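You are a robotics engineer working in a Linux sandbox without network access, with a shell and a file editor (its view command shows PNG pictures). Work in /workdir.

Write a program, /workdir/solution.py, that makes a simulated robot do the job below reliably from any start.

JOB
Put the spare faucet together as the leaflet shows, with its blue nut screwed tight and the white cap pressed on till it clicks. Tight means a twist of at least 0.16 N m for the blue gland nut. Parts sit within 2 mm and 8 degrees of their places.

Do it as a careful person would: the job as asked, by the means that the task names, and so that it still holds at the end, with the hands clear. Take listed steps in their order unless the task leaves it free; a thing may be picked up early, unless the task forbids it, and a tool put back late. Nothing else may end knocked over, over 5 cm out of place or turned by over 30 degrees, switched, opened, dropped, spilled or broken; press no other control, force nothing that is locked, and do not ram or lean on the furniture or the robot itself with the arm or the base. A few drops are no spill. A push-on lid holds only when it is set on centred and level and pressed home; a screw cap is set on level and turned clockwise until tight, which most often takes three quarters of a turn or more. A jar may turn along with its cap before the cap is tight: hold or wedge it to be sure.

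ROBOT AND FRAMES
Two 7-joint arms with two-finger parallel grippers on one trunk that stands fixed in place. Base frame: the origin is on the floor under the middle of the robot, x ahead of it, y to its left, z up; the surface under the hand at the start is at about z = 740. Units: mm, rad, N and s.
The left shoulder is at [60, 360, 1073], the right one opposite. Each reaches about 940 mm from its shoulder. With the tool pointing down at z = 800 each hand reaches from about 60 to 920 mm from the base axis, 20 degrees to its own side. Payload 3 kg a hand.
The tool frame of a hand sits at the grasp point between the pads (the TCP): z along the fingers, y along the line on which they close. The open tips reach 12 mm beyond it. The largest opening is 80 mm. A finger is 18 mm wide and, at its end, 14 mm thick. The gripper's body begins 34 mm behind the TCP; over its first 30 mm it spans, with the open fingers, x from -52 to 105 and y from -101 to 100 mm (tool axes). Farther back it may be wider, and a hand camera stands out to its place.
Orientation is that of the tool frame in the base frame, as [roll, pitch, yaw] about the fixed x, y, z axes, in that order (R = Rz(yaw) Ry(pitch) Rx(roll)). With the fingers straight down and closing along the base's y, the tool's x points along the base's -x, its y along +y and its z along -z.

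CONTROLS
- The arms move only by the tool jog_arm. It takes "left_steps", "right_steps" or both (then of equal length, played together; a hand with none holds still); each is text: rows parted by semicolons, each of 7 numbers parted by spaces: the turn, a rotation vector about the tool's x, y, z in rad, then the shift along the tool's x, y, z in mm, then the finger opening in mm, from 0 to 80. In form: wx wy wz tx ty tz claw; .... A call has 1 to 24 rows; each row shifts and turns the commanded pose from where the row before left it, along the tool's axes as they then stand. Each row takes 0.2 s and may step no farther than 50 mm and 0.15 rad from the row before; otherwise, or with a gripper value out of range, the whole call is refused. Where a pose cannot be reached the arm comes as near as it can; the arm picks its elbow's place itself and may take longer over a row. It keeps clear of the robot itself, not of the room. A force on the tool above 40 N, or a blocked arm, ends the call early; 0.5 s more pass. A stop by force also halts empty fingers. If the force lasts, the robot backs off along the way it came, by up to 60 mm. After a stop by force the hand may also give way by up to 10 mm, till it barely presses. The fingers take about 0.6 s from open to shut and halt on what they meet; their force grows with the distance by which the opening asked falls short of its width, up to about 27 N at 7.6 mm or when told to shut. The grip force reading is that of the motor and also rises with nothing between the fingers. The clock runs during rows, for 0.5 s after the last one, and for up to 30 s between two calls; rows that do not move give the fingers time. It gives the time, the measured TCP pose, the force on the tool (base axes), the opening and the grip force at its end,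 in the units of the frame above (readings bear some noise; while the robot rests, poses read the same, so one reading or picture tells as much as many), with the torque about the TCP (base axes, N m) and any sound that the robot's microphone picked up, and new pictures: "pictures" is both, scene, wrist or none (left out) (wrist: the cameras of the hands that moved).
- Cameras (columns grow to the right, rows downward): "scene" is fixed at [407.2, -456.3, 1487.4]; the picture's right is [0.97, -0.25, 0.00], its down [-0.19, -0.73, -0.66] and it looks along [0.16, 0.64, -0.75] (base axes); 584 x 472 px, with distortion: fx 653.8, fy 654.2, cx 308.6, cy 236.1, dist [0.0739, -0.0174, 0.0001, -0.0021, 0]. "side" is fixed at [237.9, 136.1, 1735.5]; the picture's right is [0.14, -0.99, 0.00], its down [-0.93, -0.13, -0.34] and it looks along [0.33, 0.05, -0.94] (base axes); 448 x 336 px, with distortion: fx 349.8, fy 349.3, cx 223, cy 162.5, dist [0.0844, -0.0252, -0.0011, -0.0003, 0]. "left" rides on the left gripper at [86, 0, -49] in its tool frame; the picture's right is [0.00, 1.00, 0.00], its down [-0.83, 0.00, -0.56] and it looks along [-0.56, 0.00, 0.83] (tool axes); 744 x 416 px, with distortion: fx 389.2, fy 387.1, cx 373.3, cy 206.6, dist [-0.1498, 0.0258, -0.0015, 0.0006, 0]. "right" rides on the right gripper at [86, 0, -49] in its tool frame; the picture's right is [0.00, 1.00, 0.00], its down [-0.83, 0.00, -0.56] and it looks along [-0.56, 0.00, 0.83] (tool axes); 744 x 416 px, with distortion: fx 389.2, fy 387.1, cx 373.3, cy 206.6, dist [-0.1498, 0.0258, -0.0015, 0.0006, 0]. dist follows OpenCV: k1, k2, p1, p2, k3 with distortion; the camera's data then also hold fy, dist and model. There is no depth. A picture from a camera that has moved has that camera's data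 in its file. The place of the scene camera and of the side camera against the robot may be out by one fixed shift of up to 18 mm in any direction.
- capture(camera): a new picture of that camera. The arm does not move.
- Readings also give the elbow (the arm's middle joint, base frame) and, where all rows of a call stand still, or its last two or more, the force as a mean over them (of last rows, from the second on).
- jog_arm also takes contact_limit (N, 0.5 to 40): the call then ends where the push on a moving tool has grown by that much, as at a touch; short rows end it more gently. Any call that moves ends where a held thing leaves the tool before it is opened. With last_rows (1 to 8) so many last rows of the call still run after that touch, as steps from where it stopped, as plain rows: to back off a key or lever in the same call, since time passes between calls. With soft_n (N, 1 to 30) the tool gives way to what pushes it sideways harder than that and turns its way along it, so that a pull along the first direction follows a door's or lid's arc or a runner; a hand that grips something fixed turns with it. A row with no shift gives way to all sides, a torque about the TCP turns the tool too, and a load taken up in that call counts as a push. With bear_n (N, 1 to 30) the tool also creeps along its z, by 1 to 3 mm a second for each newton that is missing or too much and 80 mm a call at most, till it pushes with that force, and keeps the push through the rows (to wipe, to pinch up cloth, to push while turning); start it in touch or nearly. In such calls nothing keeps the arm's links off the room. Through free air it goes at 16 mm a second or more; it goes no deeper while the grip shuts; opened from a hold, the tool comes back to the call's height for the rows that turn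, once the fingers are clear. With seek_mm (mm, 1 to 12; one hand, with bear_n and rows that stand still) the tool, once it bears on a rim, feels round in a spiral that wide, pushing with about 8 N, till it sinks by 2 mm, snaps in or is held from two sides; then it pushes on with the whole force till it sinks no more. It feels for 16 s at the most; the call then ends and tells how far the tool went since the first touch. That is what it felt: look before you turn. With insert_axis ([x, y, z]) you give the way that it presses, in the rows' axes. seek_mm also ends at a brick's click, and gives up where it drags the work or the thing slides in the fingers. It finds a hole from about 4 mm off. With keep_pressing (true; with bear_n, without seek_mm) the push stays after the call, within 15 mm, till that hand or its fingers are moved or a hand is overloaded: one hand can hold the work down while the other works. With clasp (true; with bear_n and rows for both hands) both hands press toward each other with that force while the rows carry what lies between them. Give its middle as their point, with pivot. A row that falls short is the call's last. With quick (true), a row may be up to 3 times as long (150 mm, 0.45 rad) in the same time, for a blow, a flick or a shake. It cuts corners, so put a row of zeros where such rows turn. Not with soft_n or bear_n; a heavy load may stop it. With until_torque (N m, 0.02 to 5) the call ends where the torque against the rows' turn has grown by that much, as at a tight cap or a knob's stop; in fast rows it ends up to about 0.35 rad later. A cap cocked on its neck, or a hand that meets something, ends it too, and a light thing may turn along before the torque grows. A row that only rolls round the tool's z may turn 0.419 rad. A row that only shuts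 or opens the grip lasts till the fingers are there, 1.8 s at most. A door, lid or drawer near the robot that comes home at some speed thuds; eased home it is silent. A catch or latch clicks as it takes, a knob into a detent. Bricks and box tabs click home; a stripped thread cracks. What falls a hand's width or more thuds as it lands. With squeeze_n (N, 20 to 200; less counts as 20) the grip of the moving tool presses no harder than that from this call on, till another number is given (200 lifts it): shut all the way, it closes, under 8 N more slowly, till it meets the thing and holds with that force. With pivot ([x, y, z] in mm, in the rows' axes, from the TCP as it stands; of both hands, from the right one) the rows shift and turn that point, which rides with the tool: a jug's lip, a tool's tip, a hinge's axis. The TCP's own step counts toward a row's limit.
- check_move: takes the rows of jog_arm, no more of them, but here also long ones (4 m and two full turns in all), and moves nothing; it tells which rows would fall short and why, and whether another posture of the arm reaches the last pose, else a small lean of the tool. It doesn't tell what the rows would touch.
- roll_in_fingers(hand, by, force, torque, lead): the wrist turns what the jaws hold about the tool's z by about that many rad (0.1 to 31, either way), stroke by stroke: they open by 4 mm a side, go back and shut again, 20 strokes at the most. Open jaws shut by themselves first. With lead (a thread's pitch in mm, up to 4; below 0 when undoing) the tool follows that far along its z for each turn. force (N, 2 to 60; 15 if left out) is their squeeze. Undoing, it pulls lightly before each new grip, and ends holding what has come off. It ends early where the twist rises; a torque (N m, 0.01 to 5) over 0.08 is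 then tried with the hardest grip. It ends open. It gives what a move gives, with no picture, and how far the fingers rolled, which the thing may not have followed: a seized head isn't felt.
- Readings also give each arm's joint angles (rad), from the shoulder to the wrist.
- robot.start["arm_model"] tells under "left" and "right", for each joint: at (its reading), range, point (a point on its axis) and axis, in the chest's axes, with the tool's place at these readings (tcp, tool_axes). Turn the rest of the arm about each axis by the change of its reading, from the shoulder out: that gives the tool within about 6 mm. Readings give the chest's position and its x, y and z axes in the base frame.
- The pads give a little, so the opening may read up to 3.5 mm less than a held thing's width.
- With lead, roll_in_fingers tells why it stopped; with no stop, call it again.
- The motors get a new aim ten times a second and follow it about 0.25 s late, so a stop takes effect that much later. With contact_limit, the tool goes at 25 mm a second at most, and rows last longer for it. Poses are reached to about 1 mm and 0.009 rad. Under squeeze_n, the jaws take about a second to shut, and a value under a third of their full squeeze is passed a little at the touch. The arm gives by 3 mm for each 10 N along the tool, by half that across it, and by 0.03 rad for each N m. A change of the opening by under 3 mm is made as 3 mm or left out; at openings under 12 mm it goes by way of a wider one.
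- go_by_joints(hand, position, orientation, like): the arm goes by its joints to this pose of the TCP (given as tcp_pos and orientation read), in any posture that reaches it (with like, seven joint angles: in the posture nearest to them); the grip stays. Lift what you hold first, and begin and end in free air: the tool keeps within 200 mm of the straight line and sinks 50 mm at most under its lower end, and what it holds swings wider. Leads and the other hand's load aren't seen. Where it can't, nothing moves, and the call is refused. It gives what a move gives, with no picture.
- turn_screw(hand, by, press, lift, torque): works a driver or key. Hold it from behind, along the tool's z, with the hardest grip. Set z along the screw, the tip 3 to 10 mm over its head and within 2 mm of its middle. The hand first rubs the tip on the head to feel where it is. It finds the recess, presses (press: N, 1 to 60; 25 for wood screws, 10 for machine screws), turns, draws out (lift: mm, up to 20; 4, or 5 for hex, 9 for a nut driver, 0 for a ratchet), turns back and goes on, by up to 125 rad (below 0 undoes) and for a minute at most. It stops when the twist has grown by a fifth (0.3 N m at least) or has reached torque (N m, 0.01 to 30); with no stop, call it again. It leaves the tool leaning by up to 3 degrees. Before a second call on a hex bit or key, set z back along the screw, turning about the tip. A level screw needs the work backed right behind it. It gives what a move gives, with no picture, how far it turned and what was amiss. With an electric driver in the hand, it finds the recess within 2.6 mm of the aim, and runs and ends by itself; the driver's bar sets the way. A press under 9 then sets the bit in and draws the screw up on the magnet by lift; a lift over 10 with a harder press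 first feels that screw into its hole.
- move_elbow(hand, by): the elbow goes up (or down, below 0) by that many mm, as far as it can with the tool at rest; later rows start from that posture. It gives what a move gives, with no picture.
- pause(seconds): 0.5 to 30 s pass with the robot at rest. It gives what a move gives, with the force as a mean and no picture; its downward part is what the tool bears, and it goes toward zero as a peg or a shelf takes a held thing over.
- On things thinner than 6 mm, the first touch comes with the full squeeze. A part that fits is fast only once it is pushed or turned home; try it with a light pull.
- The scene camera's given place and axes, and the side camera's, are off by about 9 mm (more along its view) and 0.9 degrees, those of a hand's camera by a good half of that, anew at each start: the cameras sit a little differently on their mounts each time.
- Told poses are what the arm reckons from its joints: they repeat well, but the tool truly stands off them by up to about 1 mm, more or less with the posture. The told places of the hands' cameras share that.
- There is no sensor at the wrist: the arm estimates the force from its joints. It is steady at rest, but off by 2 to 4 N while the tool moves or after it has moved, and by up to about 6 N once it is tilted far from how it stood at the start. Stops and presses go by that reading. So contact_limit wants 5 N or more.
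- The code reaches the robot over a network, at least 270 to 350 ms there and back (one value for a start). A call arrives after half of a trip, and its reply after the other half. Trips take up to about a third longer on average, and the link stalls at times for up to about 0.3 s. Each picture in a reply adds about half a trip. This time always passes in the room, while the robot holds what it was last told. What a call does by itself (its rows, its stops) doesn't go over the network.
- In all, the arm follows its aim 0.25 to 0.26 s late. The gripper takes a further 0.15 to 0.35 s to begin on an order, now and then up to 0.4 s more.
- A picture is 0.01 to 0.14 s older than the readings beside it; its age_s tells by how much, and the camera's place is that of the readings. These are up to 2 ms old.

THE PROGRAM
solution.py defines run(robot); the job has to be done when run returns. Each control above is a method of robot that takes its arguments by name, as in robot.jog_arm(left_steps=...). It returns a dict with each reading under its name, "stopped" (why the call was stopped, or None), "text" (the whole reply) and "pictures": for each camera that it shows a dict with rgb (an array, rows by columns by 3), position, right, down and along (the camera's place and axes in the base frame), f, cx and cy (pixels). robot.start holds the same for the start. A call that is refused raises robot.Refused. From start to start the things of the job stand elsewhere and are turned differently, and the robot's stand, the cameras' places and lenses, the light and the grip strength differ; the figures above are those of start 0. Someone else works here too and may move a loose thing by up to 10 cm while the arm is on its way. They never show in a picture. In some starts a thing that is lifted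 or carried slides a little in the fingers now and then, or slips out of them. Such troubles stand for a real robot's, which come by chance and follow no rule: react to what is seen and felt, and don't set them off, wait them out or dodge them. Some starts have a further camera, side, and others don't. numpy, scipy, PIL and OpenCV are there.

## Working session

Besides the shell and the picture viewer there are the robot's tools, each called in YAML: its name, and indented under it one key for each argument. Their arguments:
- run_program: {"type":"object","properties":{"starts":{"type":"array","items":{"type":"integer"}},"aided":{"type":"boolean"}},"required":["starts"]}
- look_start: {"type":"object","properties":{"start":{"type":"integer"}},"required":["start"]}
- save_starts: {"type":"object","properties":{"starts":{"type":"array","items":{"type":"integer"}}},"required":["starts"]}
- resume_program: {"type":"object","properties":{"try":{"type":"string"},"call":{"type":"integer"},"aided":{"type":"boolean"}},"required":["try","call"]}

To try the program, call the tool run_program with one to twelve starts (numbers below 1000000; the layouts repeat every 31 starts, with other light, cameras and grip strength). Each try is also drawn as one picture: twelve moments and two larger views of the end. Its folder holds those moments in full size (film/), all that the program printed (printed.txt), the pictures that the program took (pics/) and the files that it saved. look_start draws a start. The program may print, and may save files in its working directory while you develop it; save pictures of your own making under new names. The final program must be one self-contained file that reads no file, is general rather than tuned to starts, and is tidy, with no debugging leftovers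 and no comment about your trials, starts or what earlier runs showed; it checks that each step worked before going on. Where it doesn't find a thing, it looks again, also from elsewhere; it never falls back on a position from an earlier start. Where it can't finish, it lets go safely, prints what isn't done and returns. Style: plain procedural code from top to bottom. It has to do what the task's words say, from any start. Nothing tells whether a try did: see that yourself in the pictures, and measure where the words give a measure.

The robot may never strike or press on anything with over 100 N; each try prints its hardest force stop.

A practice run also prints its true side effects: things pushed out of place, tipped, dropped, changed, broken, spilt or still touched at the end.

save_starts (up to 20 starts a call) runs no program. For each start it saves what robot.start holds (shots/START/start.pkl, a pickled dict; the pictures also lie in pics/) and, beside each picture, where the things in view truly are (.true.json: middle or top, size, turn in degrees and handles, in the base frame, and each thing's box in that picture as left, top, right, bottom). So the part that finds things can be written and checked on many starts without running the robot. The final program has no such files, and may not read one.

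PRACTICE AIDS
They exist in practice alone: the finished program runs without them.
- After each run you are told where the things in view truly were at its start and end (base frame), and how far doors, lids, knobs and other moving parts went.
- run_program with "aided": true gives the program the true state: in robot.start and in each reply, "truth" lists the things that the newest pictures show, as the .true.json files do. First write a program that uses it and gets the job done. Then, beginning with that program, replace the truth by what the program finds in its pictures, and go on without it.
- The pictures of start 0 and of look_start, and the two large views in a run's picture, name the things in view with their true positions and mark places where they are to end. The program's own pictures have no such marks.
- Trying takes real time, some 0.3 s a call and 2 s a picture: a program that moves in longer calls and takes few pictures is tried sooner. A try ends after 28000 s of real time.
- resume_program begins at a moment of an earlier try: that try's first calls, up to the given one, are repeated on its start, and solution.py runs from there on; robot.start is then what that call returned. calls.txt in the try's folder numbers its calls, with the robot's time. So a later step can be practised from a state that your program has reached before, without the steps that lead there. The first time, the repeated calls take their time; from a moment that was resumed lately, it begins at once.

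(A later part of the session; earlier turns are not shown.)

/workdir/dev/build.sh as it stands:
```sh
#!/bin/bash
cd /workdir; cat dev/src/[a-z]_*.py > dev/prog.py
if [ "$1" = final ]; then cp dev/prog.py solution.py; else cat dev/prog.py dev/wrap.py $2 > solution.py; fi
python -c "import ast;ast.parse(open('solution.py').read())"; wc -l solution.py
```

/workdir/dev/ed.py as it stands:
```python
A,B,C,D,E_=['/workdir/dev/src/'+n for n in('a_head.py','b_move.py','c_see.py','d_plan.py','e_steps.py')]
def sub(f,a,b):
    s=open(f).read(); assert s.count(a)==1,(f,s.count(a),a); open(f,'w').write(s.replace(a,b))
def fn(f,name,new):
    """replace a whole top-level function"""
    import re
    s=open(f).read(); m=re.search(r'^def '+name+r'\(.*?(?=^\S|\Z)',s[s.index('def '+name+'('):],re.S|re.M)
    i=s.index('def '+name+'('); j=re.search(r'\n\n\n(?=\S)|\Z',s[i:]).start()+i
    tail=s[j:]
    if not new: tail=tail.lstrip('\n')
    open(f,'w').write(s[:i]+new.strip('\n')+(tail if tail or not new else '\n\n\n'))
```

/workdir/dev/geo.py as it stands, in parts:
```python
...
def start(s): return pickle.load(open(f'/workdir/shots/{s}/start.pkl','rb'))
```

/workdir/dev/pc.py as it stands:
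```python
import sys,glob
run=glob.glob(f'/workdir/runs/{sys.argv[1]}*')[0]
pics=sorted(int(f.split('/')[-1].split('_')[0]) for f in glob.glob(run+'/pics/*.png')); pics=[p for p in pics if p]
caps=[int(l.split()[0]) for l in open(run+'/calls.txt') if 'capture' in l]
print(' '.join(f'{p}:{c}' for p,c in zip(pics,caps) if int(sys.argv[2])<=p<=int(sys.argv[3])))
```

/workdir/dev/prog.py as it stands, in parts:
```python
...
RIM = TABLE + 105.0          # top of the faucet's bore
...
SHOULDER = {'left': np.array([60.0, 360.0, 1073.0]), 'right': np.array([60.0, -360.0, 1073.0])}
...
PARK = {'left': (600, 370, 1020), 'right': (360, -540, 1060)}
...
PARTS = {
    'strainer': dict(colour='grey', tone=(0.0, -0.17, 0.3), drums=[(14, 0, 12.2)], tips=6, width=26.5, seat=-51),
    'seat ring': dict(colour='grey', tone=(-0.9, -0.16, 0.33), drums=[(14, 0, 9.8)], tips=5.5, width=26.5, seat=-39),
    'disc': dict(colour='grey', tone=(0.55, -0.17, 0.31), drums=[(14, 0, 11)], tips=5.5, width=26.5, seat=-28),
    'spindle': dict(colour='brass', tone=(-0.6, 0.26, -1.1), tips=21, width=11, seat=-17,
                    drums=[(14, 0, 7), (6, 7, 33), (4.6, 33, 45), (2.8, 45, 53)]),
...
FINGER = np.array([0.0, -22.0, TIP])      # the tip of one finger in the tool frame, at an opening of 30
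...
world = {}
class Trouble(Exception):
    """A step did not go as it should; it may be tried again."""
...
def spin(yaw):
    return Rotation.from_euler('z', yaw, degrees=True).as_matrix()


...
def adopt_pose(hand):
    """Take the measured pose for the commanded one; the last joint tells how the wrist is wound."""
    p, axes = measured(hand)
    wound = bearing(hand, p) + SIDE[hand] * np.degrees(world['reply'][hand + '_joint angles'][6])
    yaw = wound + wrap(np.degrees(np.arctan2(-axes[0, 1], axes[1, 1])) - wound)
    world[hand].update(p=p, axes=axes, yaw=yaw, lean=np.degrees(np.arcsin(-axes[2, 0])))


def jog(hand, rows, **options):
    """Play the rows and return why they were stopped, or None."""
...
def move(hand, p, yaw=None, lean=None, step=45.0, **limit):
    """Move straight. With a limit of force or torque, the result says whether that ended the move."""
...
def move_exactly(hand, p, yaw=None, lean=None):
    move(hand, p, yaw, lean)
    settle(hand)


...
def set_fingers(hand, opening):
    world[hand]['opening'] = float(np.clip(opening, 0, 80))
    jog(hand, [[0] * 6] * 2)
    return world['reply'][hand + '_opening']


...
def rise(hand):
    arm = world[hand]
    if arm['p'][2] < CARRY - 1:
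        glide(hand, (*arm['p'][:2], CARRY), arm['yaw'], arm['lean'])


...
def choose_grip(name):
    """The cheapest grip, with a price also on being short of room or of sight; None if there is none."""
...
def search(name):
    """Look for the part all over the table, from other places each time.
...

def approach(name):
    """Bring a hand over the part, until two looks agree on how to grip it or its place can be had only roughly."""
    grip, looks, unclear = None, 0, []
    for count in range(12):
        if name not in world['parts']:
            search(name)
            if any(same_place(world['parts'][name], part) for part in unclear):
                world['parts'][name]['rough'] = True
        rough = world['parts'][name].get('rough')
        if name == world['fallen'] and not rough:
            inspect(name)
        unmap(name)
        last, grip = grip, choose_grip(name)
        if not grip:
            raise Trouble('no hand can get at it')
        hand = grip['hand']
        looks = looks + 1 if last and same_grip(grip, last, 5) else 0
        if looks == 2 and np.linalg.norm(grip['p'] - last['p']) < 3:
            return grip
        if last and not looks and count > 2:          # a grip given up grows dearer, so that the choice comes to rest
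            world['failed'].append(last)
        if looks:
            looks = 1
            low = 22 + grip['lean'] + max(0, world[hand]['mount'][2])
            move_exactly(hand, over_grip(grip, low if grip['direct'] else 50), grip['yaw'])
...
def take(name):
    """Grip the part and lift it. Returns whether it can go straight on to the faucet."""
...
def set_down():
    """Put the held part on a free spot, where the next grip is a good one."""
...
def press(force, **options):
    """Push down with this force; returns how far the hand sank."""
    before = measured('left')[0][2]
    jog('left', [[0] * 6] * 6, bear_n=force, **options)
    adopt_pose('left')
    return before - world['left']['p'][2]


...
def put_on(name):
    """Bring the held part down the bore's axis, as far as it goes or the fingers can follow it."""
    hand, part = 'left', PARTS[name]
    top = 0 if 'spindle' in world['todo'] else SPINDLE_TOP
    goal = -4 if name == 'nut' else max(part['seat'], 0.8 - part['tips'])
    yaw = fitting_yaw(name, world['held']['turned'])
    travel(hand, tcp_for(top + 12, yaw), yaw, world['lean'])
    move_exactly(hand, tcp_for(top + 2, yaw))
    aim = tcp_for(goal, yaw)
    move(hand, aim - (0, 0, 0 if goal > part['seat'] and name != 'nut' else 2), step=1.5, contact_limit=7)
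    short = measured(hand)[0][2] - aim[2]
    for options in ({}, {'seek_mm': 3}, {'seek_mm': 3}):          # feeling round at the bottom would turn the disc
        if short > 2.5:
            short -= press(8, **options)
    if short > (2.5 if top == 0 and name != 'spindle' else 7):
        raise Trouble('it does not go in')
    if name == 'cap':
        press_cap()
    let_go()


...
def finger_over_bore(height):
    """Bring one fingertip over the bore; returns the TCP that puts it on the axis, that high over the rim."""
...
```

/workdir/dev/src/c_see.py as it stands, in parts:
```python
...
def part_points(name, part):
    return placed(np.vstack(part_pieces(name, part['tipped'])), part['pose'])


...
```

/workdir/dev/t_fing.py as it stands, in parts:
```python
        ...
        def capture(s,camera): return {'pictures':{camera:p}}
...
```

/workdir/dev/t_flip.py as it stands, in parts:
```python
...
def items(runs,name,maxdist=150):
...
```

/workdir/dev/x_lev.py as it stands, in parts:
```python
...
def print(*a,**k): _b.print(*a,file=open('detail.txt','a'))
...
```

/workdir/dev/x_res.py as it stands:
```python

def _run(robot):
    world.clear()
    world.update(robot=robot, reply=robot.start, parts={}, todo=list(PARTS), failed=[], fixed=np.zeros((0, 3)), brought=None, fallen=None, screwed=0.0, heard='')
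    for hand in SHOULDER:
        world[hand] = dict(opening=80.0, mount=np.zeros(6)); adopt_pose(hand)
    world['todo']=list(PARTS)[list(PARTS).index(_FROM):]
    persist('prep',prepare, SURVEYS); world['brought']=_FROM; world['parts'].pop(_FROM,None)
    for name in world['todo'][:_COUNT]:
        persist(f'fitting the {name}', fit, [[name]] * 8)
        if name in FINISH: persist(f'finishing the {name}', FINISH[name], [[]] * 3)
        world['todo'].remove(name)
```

View /workdir/dev/m.png

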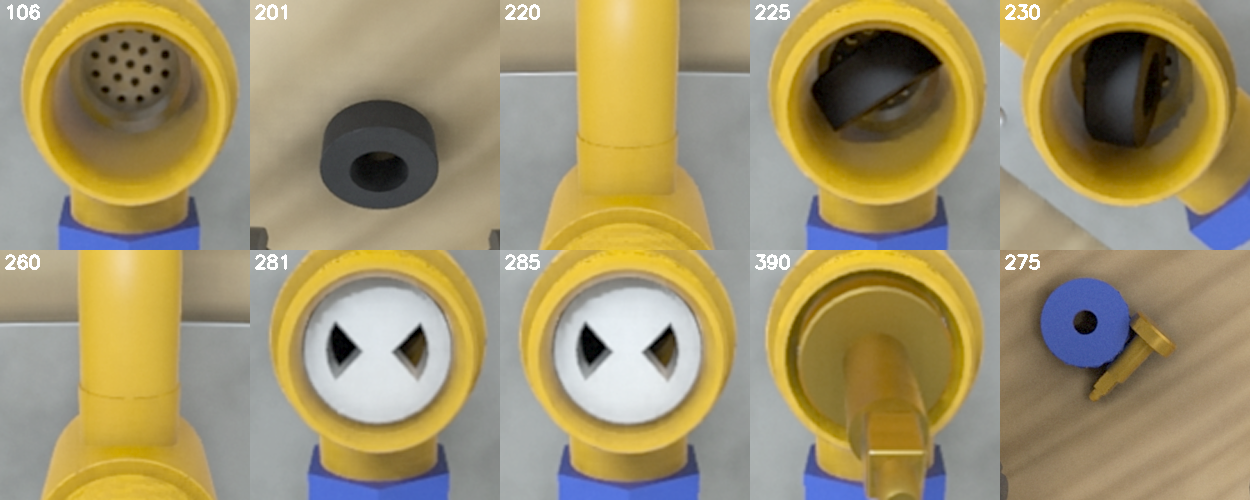

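```bash
cd /workdir; cat > solution.py <<'E'
import numpy as np
def run(robot):
    def show(r,tag):
        c=robot.capture(camera='left')
        print(tag,r['left_tcp_pos'],r['left_orientation'],r['left_contact_force'],r['left_opening'],r.get('stopped'))
        for t in c['truth']:
            if 'seat' in t['name'] or 'strainer' in t['name']: print('   ',{k:t[k] for k in t if k not in('box',)})
    show(robot.start,'held')
    r=robot.jog_arm(left_steps='0 0 0 0 0 0 43.5; 0 0 0 0 0 0 43.5'); show(r,'open')
    r=robot.jog_arm(left_steps='0 0 0 -30 0 -30 43.5; 0 0 0 -30 0 -30 43.5'); show(r,'up')
E
echo
```

```text
(no output)
```

resume_program:
  try: "083_start7080"
  call: 179
  aided: true

```text
start 7080: the program ran to its end; ended at 276 s after 5 calls; force stops 0; side effects: none; picture: runs/084_start7080/film.png
truly, at the start (base frame, mm): steel strainer cup middle [557.0, 96.0, 746.0], turned 28.0 degrees; black seat ring middle [786.0, -146.0, 745.0], turned 68.0 degrees; white valve disc middle [610.0, 247.0, 745.0], turned 123.0 degrees; brass spindle middle [684.0, -167.0, 766.0], turned 132.0 degrees; red packing ring middle [775.0, 342.0, 745.0], turned 171.0 degrees; blue faucet lever middle [562.0, -191.0, 746.0], turned 3.0 degrees; blue gland nut middle [596.0, -1.0, 748.0], turned 25.0 degrees; white lever cap middle [507.0, 123.0, 746.0], turned 149.0 degrees
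truly, at the end (base frame, mm): steel strainer cup middle [670.0, 70.0, 800.0], turned 16.0 degrees; black seat ring middle [669.0, 70.0, 815.0], turned 108.0 degrees; white valve disc middle [610.0, 247.0, 745.0], turned 123.0 degrees; brass spindle middle [684.0, -167.0, 766.0], turned 132.0 degrees; red packing ring middle [775.0, 342.0, 745.0], turned 171.0 degrees; blue faucet lever middle [562.0, -191.0, 746.0], turned 3.0 degrees; blue gland nut middle [596.0, -1.0, 748.0], turned 25.0 degrees; white lever cap middle [507.0, 123.0, 746.0], turned 149.0 degrees; faucet leaflet middle [920.0, 127.0, 873.0], turned -87.0 degrees; fan wheel middle [570.0, -460.0, 761.0], turned -90.0 degrees
held [670.1, 70.2, 859.7] [3.14, 0.0, -3.142] [-2.4, 1.0, 3.2] 25.5 None
    {'name': 'steel strainer cup', 'centre': [670.0, 70.0, 800.0], 'size': [28.0, 28.0, 12.0], 'yaw': 16.0, 'tilt': 0, 'foot_top_z': [794.0, 806.0]}
    {'name': 'black seat ring', 'centre': [669.0, 70.0, 848.0], 'size': [28.0, 28.0, 11.0], 'yaw': 121.0, 'tilt': 0, 'foot_top_z': [842.0, 854.0]}
open [669.3, 69.9, 858.6] [3.14, 0.0, -3.142] [-2.1, 0.7, 1.7] 43.7 None
    {'name': 'steel strainer cup', 'centre': [670.0, 70.0, 800.0], 'size': [28.0, 28.0, 12.0], 'yaw': 16.0, 'tilt': 0, 'foot_top_z': [794.0, 806.0]}
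    {'name': 'black seat ring', 'centre': [669.0, 70.0, 815.0], 'size': [28.0, 28.0, 11.0], 'yaw': 108.0, 'tilt': 56, 'foot_top_z': [800.0, 829.0]}
up [729.5, 70.1, 917.9] [3.14, -0.004, 3.141] [-3.6, 0.7, 1.2] 43.7 None
    {'name': 'steel strainer cup', 'centre': [670.0, 70.0, 800.0], 'size': [28.0, 28.0, 12.0], 'yaw': 16.0, 'tilt': 0, 'foot_top_z': [794.0, 806.0]}
    {'name': 'black seat ring', 'centre': [669.0, 70.0, 815.0], 'size': [28.0, 28.0, 11.0], 'yaw': 108.0, 'tilt': 56, 'foot_top_z': [800.0, 829.0]}
```

```bash
cd /workdir; cat > dev/t_rel.py <<'E'
import glob,re,numpy as np
R=[]
for f in sorted(glob.glob('runs/0[4-9]*/log.txt')):
    L=open(f).read().splitlines()
    for i,l in enumerate(L):
        if 'set_fingers<let_go<put_on' in l:
            def P(l):
                m=re.search(r'\[([-\d.]+), ([-\d.]+), ([-\d.]+)\] y([-\d.]+) l([-\d.]+) F\[([-\d.]+), ([-\d.]+), ([-\d.]+)\] Tz\S+ o([\d.]+)',l); return np.array(m.groups(),float)
            a,b=P(L[i-1]),P(l)
            if not 24<a[8]<28: continue
            j=i-1
            while 'put_on' in L[j] and ('contact_limit' in L[j] or 'bear_n' in L[j]): j-=1
            c=P(L[j]); ot=12.5*np.cos(np.radians(a[4]))+8.5*np.sin(np.radians(abs(a[4])))
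            if c[2]>880: continue
            R.append((f[5:19],L[i].split()[0],a[2]-845.8-ot,a[2]-(c[2]-6.7),a[7]-c[7],b[2]-a[2],np.hypot(*(b-a)[:2]),a[8],'bear' in L[i-1],'stopped' in L[i-1]))
A=np.array([r[2:] for r in R],float); print(len(R))
for k,n in enumerate(['tips over aim','short','dFz','dz open','dxy open','width']): print(n,np.round(np.percentile(A[:,k],[1,10,50,90,97,99,100]),1))
print('pressed',A[:,6].sum(),'stopped',A[:,7].sum())
for r in sorted(R,key=lambda r:-r[3])[:14]: print(r[0],r[1],np.round(r[2:8],1),r[8:])
E
python dev/t_rel.py
```

```text
184
tips over aim [-1.1 -0.6  0.2  1.2  1.8  2.   2.1]
short [-1.4 -0.8  0.   0.9  1.6  1.8  2.1]
dFz [-2.2 -0.5  0.7  2.3  3.4  3.7  4.5]
dz open [-1.7 -1.   0.   0.2  0.3  0.4  0.9]
dxy open [0.  0.  0.1 0.4 0.9 1.2 1.2]
width [24.8 25.1 26.  26.6 26.8 26.9 27.1]
pressed 2.0 stopped 2.0
051_start332/l 200 [ 2.1  2.1  3.8  0.   0.1 25.8] (False, False)
047_start300/l 137 [ 0.8  1.8  3.4 -1.5  0.9 26.2] (False, False)
072_start8001/ 148 [ 1.9  1.8  2.5 -0.1  0.1 26. ] (False, False)
058_start339/l 242 [ 1.8  1.7  4.5 -1.6  1.2 25.7] (False, False)
062_start256/l 118 [ 2.   1.7  3.7 -1.6  0.6 24.6] (False, False)
078_start7030/ 230 [ 1.8  1.6  2.4 -1.1  0.3 26. ] (False, False)
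040_start273/l 147 [ 1.5  1.5  3.4 -0.1  0.1 25.9] (False, False)
062_start5018/ 121 [ 1.5  1.5  3.7 -2.   0.5 26.6] (False, False)
065_start6031/ 175 [ 0.1  1.4  2.2 -0.7  0.4 26.4] (False, False)
042_start273/l 131 [ 1.2  1.3  2.4 -0.5  0.  25.9] (False, False)
065_start6029/ 130 [ 0.1  1.3  0.1 -1.4  0.6 26.2] (False, False)
078_start7030/ 116 [ 1.9  1.3  2.3 -1.1  0.2 25.6] (False, False)
047_start295/l 122 [ 1.2  1.1  1.6 -1.1  0.2 25.2] (False, False)
072_start8000/ 126 [ 1.5  1.1  1.1 -1.2  0.4 25.2] (False, False)
```

```bash
cd /workdir; cat > dev/x_tilt.py <<'E'

def _show(tag):
    r=world['reply']; c=world['robot'].capture(camera='left')
    print(tag,r['left_tcp_pos'],r['left_contact_force'],(r.get('stopped') or '')[:40],[(t['name'][6:10],*[int(v) for v in t['centre']],'tilt',t['tilt'],'yaw',int(t['yaw'])) for t in c['truth'] if any(k in t['name'] for k in('seat','strainer','disc')) and t['centre'][2]>780])
def _init(robot):
    world.clear()
    world.update(robot=robot, reply=robot.start, parts={}, todo=list(PARTS), failed=[], fixed=np.zeros((0, 3)), brought=None, fallen=None, screwed=0.0, heard='',bore=np.array([670.,70.1,RIM]),spout=180.,lean=0)
    for hand in SHOULDER:
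        world[hand] = dict(opening=robot.start[hand+'_opening'], mount=np.zeros(6)); adopt_pose(hand)
    world['right']['p']=np.array(PARK['right'],float)
E
cat dev/prog.py dev/x_tilt.py > solution.py; cat >> solution.py <<'E'
def run(robot):
    _init(robot); _show('start'); hand='left'
    move(hand, finger_over_bore(-17), step=1.5, contact_limit=7); _show('touch')
    for f in (18,24,30):
        press(f); _show(f'press {f}')
    for s in (1,-1):
        twist = world[hand]['axes'].T @ (0, 0, s*np.radians(40) / 6)
        jog(hand, [[*twist, 0, 0, 0]] * 6, bear_n=25, pivot=FINGER.tolist()); adopt_pose(hand); _show('twist')
    rise(hand); _show('up')
E
```

```text
(no output)
```

resume_program:
  try: "083_start7080"
  call: 247
  aided: true

```text
start 7080: the program ran to its end; ended at 397 s after 20 calls; force stops 0; side effects: none; picture: runs/085_start7080/film.png
truly, at the start (base frame, mm): steel strainer cup middle [557.0, 96.0, 746.0], turned 28.0 degrees; black seat ring middle [786.0, -146.0, 745.0], turned 68.0 degrees; white valve disc middle [610.0, 247.0, 745.0], turned 123.0 degrees; brass spindle middle [684.0, -167.0, 766.0], turned 132.0 degrees; red packing ring middle [775.0, 342.0, 745.0], turned 171.0 degrees; blue faucet lever middle [562.0, -191.0, 746.0], turned 3.0 degrees; blue gland nut middle [596.0, -1.0, 748.0], turned 25.0 degrees; white lever cap middle [507.0, 123.0, 746.0], turned 149.0 degrees
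truly, at the end (base frame, mm): white valve disc middle [670.0, 70.0, 834.0], turned -75.0 degrees; brass spindle middle [684.0, -167.0, 766.0], turned 132.0 degrees; red packing ring middle [775.0, 342.0, 745.0], turned 171.0 degrees; blue faucet lever middle [562.0, -191.0, 746.0], turned 3.0 degrees; blue gland nut middle [596.0, -1.0, 748.0], turned 25.0 degrees; white lever cap middle [507.0, 123.0, 746.0], turned 149.0 degrees; faucet leaflet middle [920.0, 127.0, 873.0], turned -87.0 degrees; fan wheel middle [570.0, -460.0, 761.0], turned -90.0 degrees
start [722.6, 70.8, 923.3] [-0.7, 0.8, -0.5]  [('stra', 670, 71, 800, 'tilt', 0, 'yaw', 17), ('seat', 669, 70, 814, 'tilt', 73, 'yaw', 118), ('valv', 669, 70, 834, 'tilt', 1, 'yaw', -90)]
touch [673.1, 91.9, 851.8] [-1.9, 0.5, 1.0] stopped in row 24 (left hand): the force [('seat', 670, 70, 814, 'tilt', 73, 'yaw', 118), ('valv', 670, 70, 834, 'tilt', 0, 'yaw', -90)]
press 18 [673.5, 92.0, 850.2] [-5.7, 2.2, 17.2]  [('seat', 670, 70, 813, 'tilt', 73, 'yaw', 118), ('valv', 670, 70, 833, 'tilt', 0, 'yaw', -91)]
press 24 [673.6, 91.7, 849.8] [-8.8, 4.1, 23.7]  [('seat', 670, 70, 813, 'tilt', 73, 'yaw', 117), ('valv', 670, 70, 833, 'tilt', 1, 'yaw', -91)]
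press 30 [673.8, 91.6, 849.5] [-11.3, 5.9, 29.5]  [('seat', 670, 70, 813, 'tilt', 72, 'yaw', 117), ('valv', 670, 70, 832, 'tilt', 1, 'yaw', -91)]
twist [658.9, 88.6, 849.2] [-7.5, 8.3, 25.9]  [('seat', 670, 70, 813, 'tilt', 68, 'yaw', 121), ('valv', 670, 70, 832, 'tilt', 1, 'yaw', -51)]
twist [673.6, 90.4, 849.4] [-9.2, 2.6, 25.9]  [('seat', 670, 70, 813, 'tilt', 69, 'yaw', 116), ('valv', 671, 70, 832, 'tilt', 1, 'yaw', -75)]
up [672.5, 90.5, 910.9] [-1.3, 1.1, -1.0]  [('seat', 670, 70, 814, 'tilt', 67, 'yaw', 116), ('valv', 670, 70, 834, 'tilt', 5, 'yaw', -75)]
```

```bash
cd /workdir; cat dev/prog.py dev/x_tilt.py > solution.py; cat >> solution.py <<'E'
def run(robot):
    _init(robot); hand='left'; world[hand]['opening']=0; _show('start')
    press(6); _show('press 6')
    press(8); _show('press 8')
    set_fingers(hand,43.5); _show('open')
E
```

```text
(no output)
```

resume_program:
  try: "083_start7080"
  call: 179
  aided: true

```text
start 7080: the program ran to its end; ended at 280 s after 7 calls; force stops 0; side effects: none; picture: runs/086_start7080/film.png
truly, at the start (base frame, mm): steel strainer cup middle [557.0, 96.0, 746.0], turned 28.0 degrees; black seat ring middle [786.0, -146.0, 745.0], turned 68.0 degrees; white valve disc middle [610.0, 247.0, 745.0], turned 123.0 degrees; brass spindle middle [684.0, -167.0, 766.0], turned 132.0 degrees; red packing ring middle [775.0, 342.0, 745.0], turned 171.0 degrees; blue faucet lever middle [562.0, -191.0, 746.0], turned 3.0 degrees; blue gland nut middle [596.0, -1.0, 748.0], turned 25.0 degrees; white lever cap middle [507.0, 123.0, 746.0], turned 149.0 degrees
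truly, at the end (base frame, mm): white valve disc middle [610.0, 247.0, 745.0], turned 123.0 degrees; brass spindle middle [684.0, -167.0, 766.0], turned 132.0 degrees; red packing ring middle [775.0, 342.0, 745.0], turned 171.0 degrees; blue faucet lever middle [562.0, -191.0, 746.0], turned 3.0 degrees; blue gland nut middle [596.0, -1.0, 748.0], turned 25.0 degrees; white lever cap middle [507.0, 123.0, 746.0], turned 149.0 degrees; faucet leaflet middle [920.0, 127.0, 873.0], turned -87.0 degrees; fan wheel middle [570.0, -460.0, 761.0], turned -90.0 degrees
start [670.1, 70.2, 859.7] [-2.4, 1.0, 3.2]  [('seat', 669, 70, 848, 'tilt', 0, 'yaw', 121)]
press 6 [670.3, 70.2, 859.3] [-1.2, 2.2, 7.3]  [('seat', 669, 70, 847, 'tilt', 0, 'yaw', 121)]
press 8 [670.4, 70.1, 857.2] [-2.6, 2.2, 8.7]  [('seat', 669, 70, 846, 'tilt', 0, 'yaw', 121)]
open [670.4, 70.1, 857.1] [-3.2, 0.3, 1.8]  [('seat', 669, 70, 811, 'tilt', 0, 'yaw', 120)]
```

```bash
cd /workdir; cat >> dev/t_rel.py <<'E'
print('--- short bins: n, loaded (dz<-0.7), median dFz')
for lo,hi in [(-2,-.5),(-.5,0),(0,.3),(.3,.5),(.5,.7),(.7,.9),(.9,1.2),(1.2,3)]:
    B=A[(A[:,1]>=lo)&(A[:,1]<hi)]; print(lo,hi,len(B),int((B[:,3]<-0.7).sum()),np.round(np.median(B[:,2]),1), np.round(B[B[:,3]<-0.7][:,[0,2,3,4,5]],1).tolist() if hi<1 else '')
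E
python dev/t_rel.py | sed -n '/^---/,$p'
```

```text
--- short bins: n, loaded (dz<-0.7), median dFz
-2 -0.5 30 0 0.2 []
-0.5 0 48 1 0.4 [[-0.1, 1.7, -1.2, 0.6, 25.9]]
0 0.3 41 4 0.7 [[0.5, 2.4, -0.8, 0.1, 25.1], [1.6, 2.3, -0.8, 0.1, 26.9], [-0.3, 1.1, -0.9, 0.4, 25.0], [-0.1, 0.7, -1.3, 1.2, 26.8]]
0.3 0.5 19 3 1.0 [[0.4, 1.0, -0.7, 0.8, 25.3], [0.6, 1.4, -0.8, 0.1, 25.9], [0.2, 1.7, -1.0, 0.1, 26.2]]
0.5 0.7 14 2 0.8 [[1.3, 2.9, -1.1, 0.3, 25.9], [0.7, 2.5, -1.3, 0.1, 25.2]]
0.7 0.9 14 4 0.9 [[0.7, 0.4, -1.0, 0.1, 25.5], [1.4, 1.3, -1.1, 0.2, 25.2], [0.8, 1.3, -1.1, 1.2, 26.4], [1.5, 2.1, -2.0, 0.3, 25.7]]
0.9 1.2 6 4 1.0 
1.2 3 12 7 3.0 
```

```bash
cd /workdir; cat dev/prog.py dev/x_tilt.py > solution.py; cat >> solution.py <<'E'
def run(robot):
    _init(robot); hand='left'; _show('start')
    n=spin(20)[:,0]
    for force,span in ((3,4),(5,4.5),(8,4.5)):
        p=finger_over_bore(-24)+span*n
        move_exactly(hand,p+(0,0,22))
        move(hand,p,step=1.5,contact_limit=5); _show('touch')
        adopt_pose(hand)
        shift=world[hand]['axes'].T@(-2*span*n/8)
        jog(hand,[[0,0,0,*shift]]*8,bear_n=force); adopt_pose(hand); _show(f'drag {force}')
        rise(hand); _show('up')
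E
```

```text
(no output)
```

resume_program:
  try: "083_start7080"
  call: 192
  aided: true

```text
start 7080: the program ran to its end; ended at 328 s after 37 calls; force stops 0; side effects: none; picture: runs/087_start7080/film.png
truly, at the start (base frame, mm): steel strainer cup middle [557.0, 96.0, 746.0], turned 28.0 degrees; black seat ring middle [786.0, -146.0, 745.0], turned 68.0 degrees; white valve disc middle [610.0, 247.0, 745.0], turned 123.0 degrees; brass spindle middle [684.0, -167.0, 766.0], turned 132.0 degrees; red packing ring middle [775.0, 342.0, 745.0], turned 171.0 degrees; blue faucet lever middle [562.0, -191.0, 746.0], turned 3.0 degrees; blue gland nut middle [596.0, -1.0, 748.0], turned 25.0 degrees; white lever cap middle [507.0, 123.0, 746.0], turned 149.0 degrees
truly, at the end (base frame, mm): steel strainer cup middle [670.0, 70.0, 800.0], turned 16.0 degrees; black seat ring middle [669.0, 70.0, 815.0], turned 119.0 degrees; white valve disc middle [610.0, 247.0, 745.0], turned 123.0 degrees; brass spindle middle [684.0, -167.0, 766.0], turned 132.0 degrees; red packing ring middle [775.0, 342.0, 745.0], turned 171.0 degrees; blue faucet lever middle [562.0, -191.0, 746.0], turned 3.0 degrees; blue gland nut middle [596.0, -1.0, 748.0], turned 25.0 degrees; white lever cap middle [507.0, 123.0, 746.0], turned 149.0 degrees; faucet leaflet middle [920.0, 127.0, 873.0], turned -87.0 degrees; fan wheel middle [570.0, -460.0, 761.0], turned -90.0 degrees
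start [722.5, 71.2, 922.9] [-1.6, -0.2, 0.4]  [('stra', 670, 70, 800, 'tilt', 0, 'yaw', 16), ('seat', 669, 70, 815, 'tilt', 76, 'yaw', 119)]
touch [675.6, 93.8, 854.7] [-2.5, -0.1, 0.6] stopped in row 3 (left hand): the force  [('seat', 669, 70, 815, 'tilt', 76, 'yaw', 119)]
drag 3 [669.4, 91.0, 847.1] [0.0, 0.5, 0.8]  [('seat', 669, 70, 815, 'tilt', 76, 'yaw', 119)]
up [669.1, 91.5, 924.3] [-1.7, 1.0, 1.1]  [('stra', 670, 70, 800, 'tilt', 0, 'yaw', 16), ('seat', 669, 70, 815, 'tilt', 76, 'yaw', 119)]
touch [676.2, 94.0, 856.0] [-0.7, 1.0, -1.9] stopped in row 3 (left hand): the force  [('seat', 669, 70, 815, 'tilt', 76, 'yaw', 119)]
drag 5 [669.6, 90.8, 841.4] [3.4, 2.8, 3.3]  [('seat', 669, 70, 815, 'tilt', 76, 'yaw', 119)]
up [668.2, 90.4, 923.5] [-2.6, 0.0, 0.3]  [('stra', 670, 70, 800, 'tilt', 0, 'yaw', 16), ('seat', 669, 70, 815, 'tilt', 75, 'yaw', 119)]
touch [676.0, 94.1, 855.5] [-0.6, 0.2, 0.6] stopped in row 3 (left hand): the force  [('seat', 669, 70, 815, 'tilt', 75, 'yaw', 119)]
drag 8 [669.1, 91.3, 843.0] [0.7, 1.9, 4.1]  [('seat', 669, 70, 815, 'tilt', 75, 'yaw', 119)]
up [667.8, 90.7, 924.2] [-2.6, 2.3, 0.1]  [('stra', 670, 70, 800, 'tilt', 0, 'yaw', 16), ('seat', 669, 70, 815, 'tilt', 75, 'yaw', 119)]
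```

```bash
cd /workdir; cat dev/prog.py dev/x_tilt.py > solution.py; cat >> solution.py <<'E'
def run(robot):
    _init(robot); hand='left'
    n=spin(29)[:,0]
    for force,span in ((5,3),(8,3.5),(8,3.5)):
        p=finger_over_bore(-12)
        move(hand,p,step=2,contact_limit=9)
        move(hand,p+span*n); 
        press(force); _show('press')
        shift=world[hand]['axes'].T@(-(2*span+1.5)*n/10)
        jog(hand,[[0,0,0,*shift]]*10,bear_n=force); adopt_pose(hand); _show(f'drag {force}')
        move(hand,p); rise(hand); _show('up')
E
```

```text
(no output)
```

resume_program:
  try: "083_start7080"
  call: 192
  aided: true

```text
start 7080: the program ran to its end; ended at 349 s after 43 calls; force stops 0; side effects: none; picture: runs/088_start7080/film.png
truly, at the start (base frame, mm): steel strainer cup middle [557.0, 96.0, 746.0], turned 28.0 degrees; black seat ring middle [786.0, -146.0, 745.0], turned 68.0 degrees; white valve disc middle [610.0, 247.0, 745.0], turned 123.0 degrees; brass spindle middle [684.0, -167.0, 766.0], turned 132.0 degrees; red packing ring middle [775.0, 342.0, 745.0], turned 171.0 degrees; blue faucet lever middle [562.0, -191.0, 746.0], turned 3.0 degrees; blue gland nut middle [596.0, -1.0, 748.0], turned 25.0 degrees; white lever cap middle [507.0, 123.0, 746.0], turned 149.0 degrees
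truly, at the end (base frame, mm): black seat ring middle [670.0, 70.0, 814.0], turned 108.0 degrees; white valve disc middle [610.0, 247.0, 745.0], turned 123.0 degrees; brass spindle middle [684.0, -167.0, 766.0], turned 132.0 degrees; red packing ring middle [775.0, 342.0, 745.0], turned 171.0 degrees; blue faucet lever middle [562.0, -191.0, 746.0], turned 3.0 degrees; blue gland nut middle [596.0, -1.0, 748.0], turned 25.0 degrees; white lever cap middle [507.0, 123.0, 746.0], turned 149.0 degrees; faucet leaflet middle [920.0, 127.0, 873.0], turned -87.0 degrees; fan wheel middle [570.0, -460.0, 761.0], turned -90.0 degrees
press [675.4, 94.0, 840.8] [-1.7, 3.3, 4.2]  [('seat', 669, 70, 815, 'tilt', 77, 'yaw', 119)]
drag 5 [671.9, 92.1, 841.0] [3.5, 3.4, 5.7]  [('seat', 669, 70, 815, 'tilt', 64, 'yaw', 116)]
up [669.2, 90.5, 921.3] [-0.5, -0.4, -0.2]  [('stra', 670, 71, 800, 'tilt', 0, 'yaw', 17), ('seat', 669, 70, 815, 'tilt', 62, 'yaw', 115)]
press [675.5, 93.4, 840.6] [-3.2, 3.0, 7.8]  [('seat', 670, 70, 815, 'tilt', 63, 'yaw', 115)]
drag 8 [670.8, 90.7, 840.5] [2.1, 4.1, 8.1]  [('seat', 669, 70, 815, 'tilt', 48, 'yaw', 111)]
up [669.5, 89.6, 920.4] [-3.0, 1.6, -0.5]  [('seat', 670, 70, 815, 'tilt', 46, 'yaw', 111)]
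press [675.7, 93.7, 839.8] [-3.8, 2.0, 6.7]  [('seat', 670, 70, 815, 'tilt', 46, 'yaw', 110)]
drag 8 [671.8, 91.3, 839.3] [5.1, 3.9, 7.6]  [('seat', 670, 70, 814, 'tilt', 40, 'yaw', 108)]
up [668.2, 90.0, 921.2] [-2.4, 0.9, -0.4]  [('seat', 670, 70, 814, 'tilt', 39, 'yaw', 108)]
```

```bash
cd /workdir; python - <<'E'
import sys; sys.path.insert(0,'dev')
from ed import *
sub(E_,"""    if short > (2.5 if top == 0 and name != 'spindle' else 7):
        raise Trouble('it does not go in')
""","""    drops = top == 0 and name != 'spindle'
    if short > (2.5 if drops else 7):
        raise Trouble('it does not go in')
    if drops:                             # let go while it rests on the bore's lip, it could tumble
        press(11)
""")
sub(D,"""        if not grip:
            raise Trouble('no hand can get at it')
""","""        if not grip:
            make_room(name)
            raise Trouble('no hand can get at it')
""")
sub(D,'''def approach(name):''','''def make_room(name):
    """Move the nearest loose part that lies close to this one, and can be gripped, to a free spot."""
    points = {other: part_points(other, part)[:, :2] for other, part in world['parts'].items()}
    gaps = {other: cdist(points[other], points[name]).min() for other in points if other != name}
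    for other in sorted(gaps, key=gaps.get):
        if gaps[other] < 40 and choose_grip(other):
            take(other)
            return set_down()


def approach(name):''')
E
dev/build.sh dev dev/x_res.py; cat >> solution.py <<'E'
_FROM,_COUNT='spindle',5
E
python dev/pc.py 083_start7083 234 260
```

```text
1575 solution.py
234:200 237:203 252:217 258:222
```

resume_program:
  try: "083_start7083"
  call: 217

```text
start 7083: the program ran to its end; ended at 1152 s after 499 calls; force stops 0; side effects: none; picture: runs/089_start7083/film.png
truly, at the start (base frame, mm): steel strainer cup middle [631.0, 176.0, 746.0], turned -123.0 degrees; black seat ring middle [545.0, -39.0, 745.0], turned 66.0 degrees; white valve disc middle [799.0, 262.0, 745.0], turned 80.0 degrees; brass spindle middle [778.0, -238.0, 766.0], turned -22.0 degrees; red packing ring middle [559.0, 172.0, 745.0], turned -21.0 degrees; blue faucet lever middle [615.0, 9.0, 746.0], turned 95.0 degrees; blue gland nut middle [793.0, -137.0, 748.0], turned -37.0 degrees; white lever cap middle [618.0, 350.0, 746.0], turned -78.0 degrees
truly, at the end (base frame, mm): steel strainer cup middle [720.0, 70.0, 800.0], turned -92.0 degrees; black seat ring middle [720.0, 70.0, 811.0], turned 106.0 degrees; white valve disc middle [720.0, 70.0, 822.0], turned 88.0 degrees; brass spindle middle [720.0, 70.0, 854.0], turned -90.0 degrees; blue faucet lever middle [692.0, 70.0, 867.0], turned -180.0 degrees; blue gland nut middle [720.0, 70.0, 844.0], turned 20.0 degrees; white lever cap middle [720.0, 70.0, 880.0], turned -77.0 degrees; faucet leaflet middle [950.0, 143.0, 873.0], turned -88.0 degrees; fan wheel middle [620.0, -460.0, 761.0], turned -90.0 degrees
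prepared [720.3  70.3] -180.0 lean 0 missing ['strainer', 'seat ring', 'disc', 'spindle']
  plan nut r 20 0 relay 0 w43.7 799 -123 0 
fitting the spindle: no hand can get at it
  plan spindle r -76 -34 relay -34 w11 771 -126 104 90
  plan spindle l -132 -48 relay 32 w11 531 -99 228 90
   ~heard snap 1138.7
END 6 elbow (388, 574.1) q7 2.911 cpu 20 pics 58 todo []
```

```bash
cd /workdir; dev/build.sh final; cp solution.py dev/final_v10.py; awk 'length>120' solution.py | wc -l; python -c "print([(s,s%31) for s in range(7104,7140)])"
```

```text
1508 solution.py
0
[(7104, 5), (7105, 6), (7106, 7), (7107, 8), (7108, 9), (7109, 10), (7110, 11), (7111, 12), (7112, 13), (7113, 14), (7114, 15), (7115, 16), (7116, 17), (7117, 18), (7118, 19), (7119, 20), (7120, 21), (7121, 22), (7122, 23), (7123, 24), (7124, 25), (7125, 26), (7126, 27), (7127, 28), (7128, 29), (7129, 30), (7130, 0), (7131, 1), (7132, 2), (7133, 3), (7134, 4), (7135, 5), (7136, 6), (7137, 7), (7138, 8), (7139, 9)]
```

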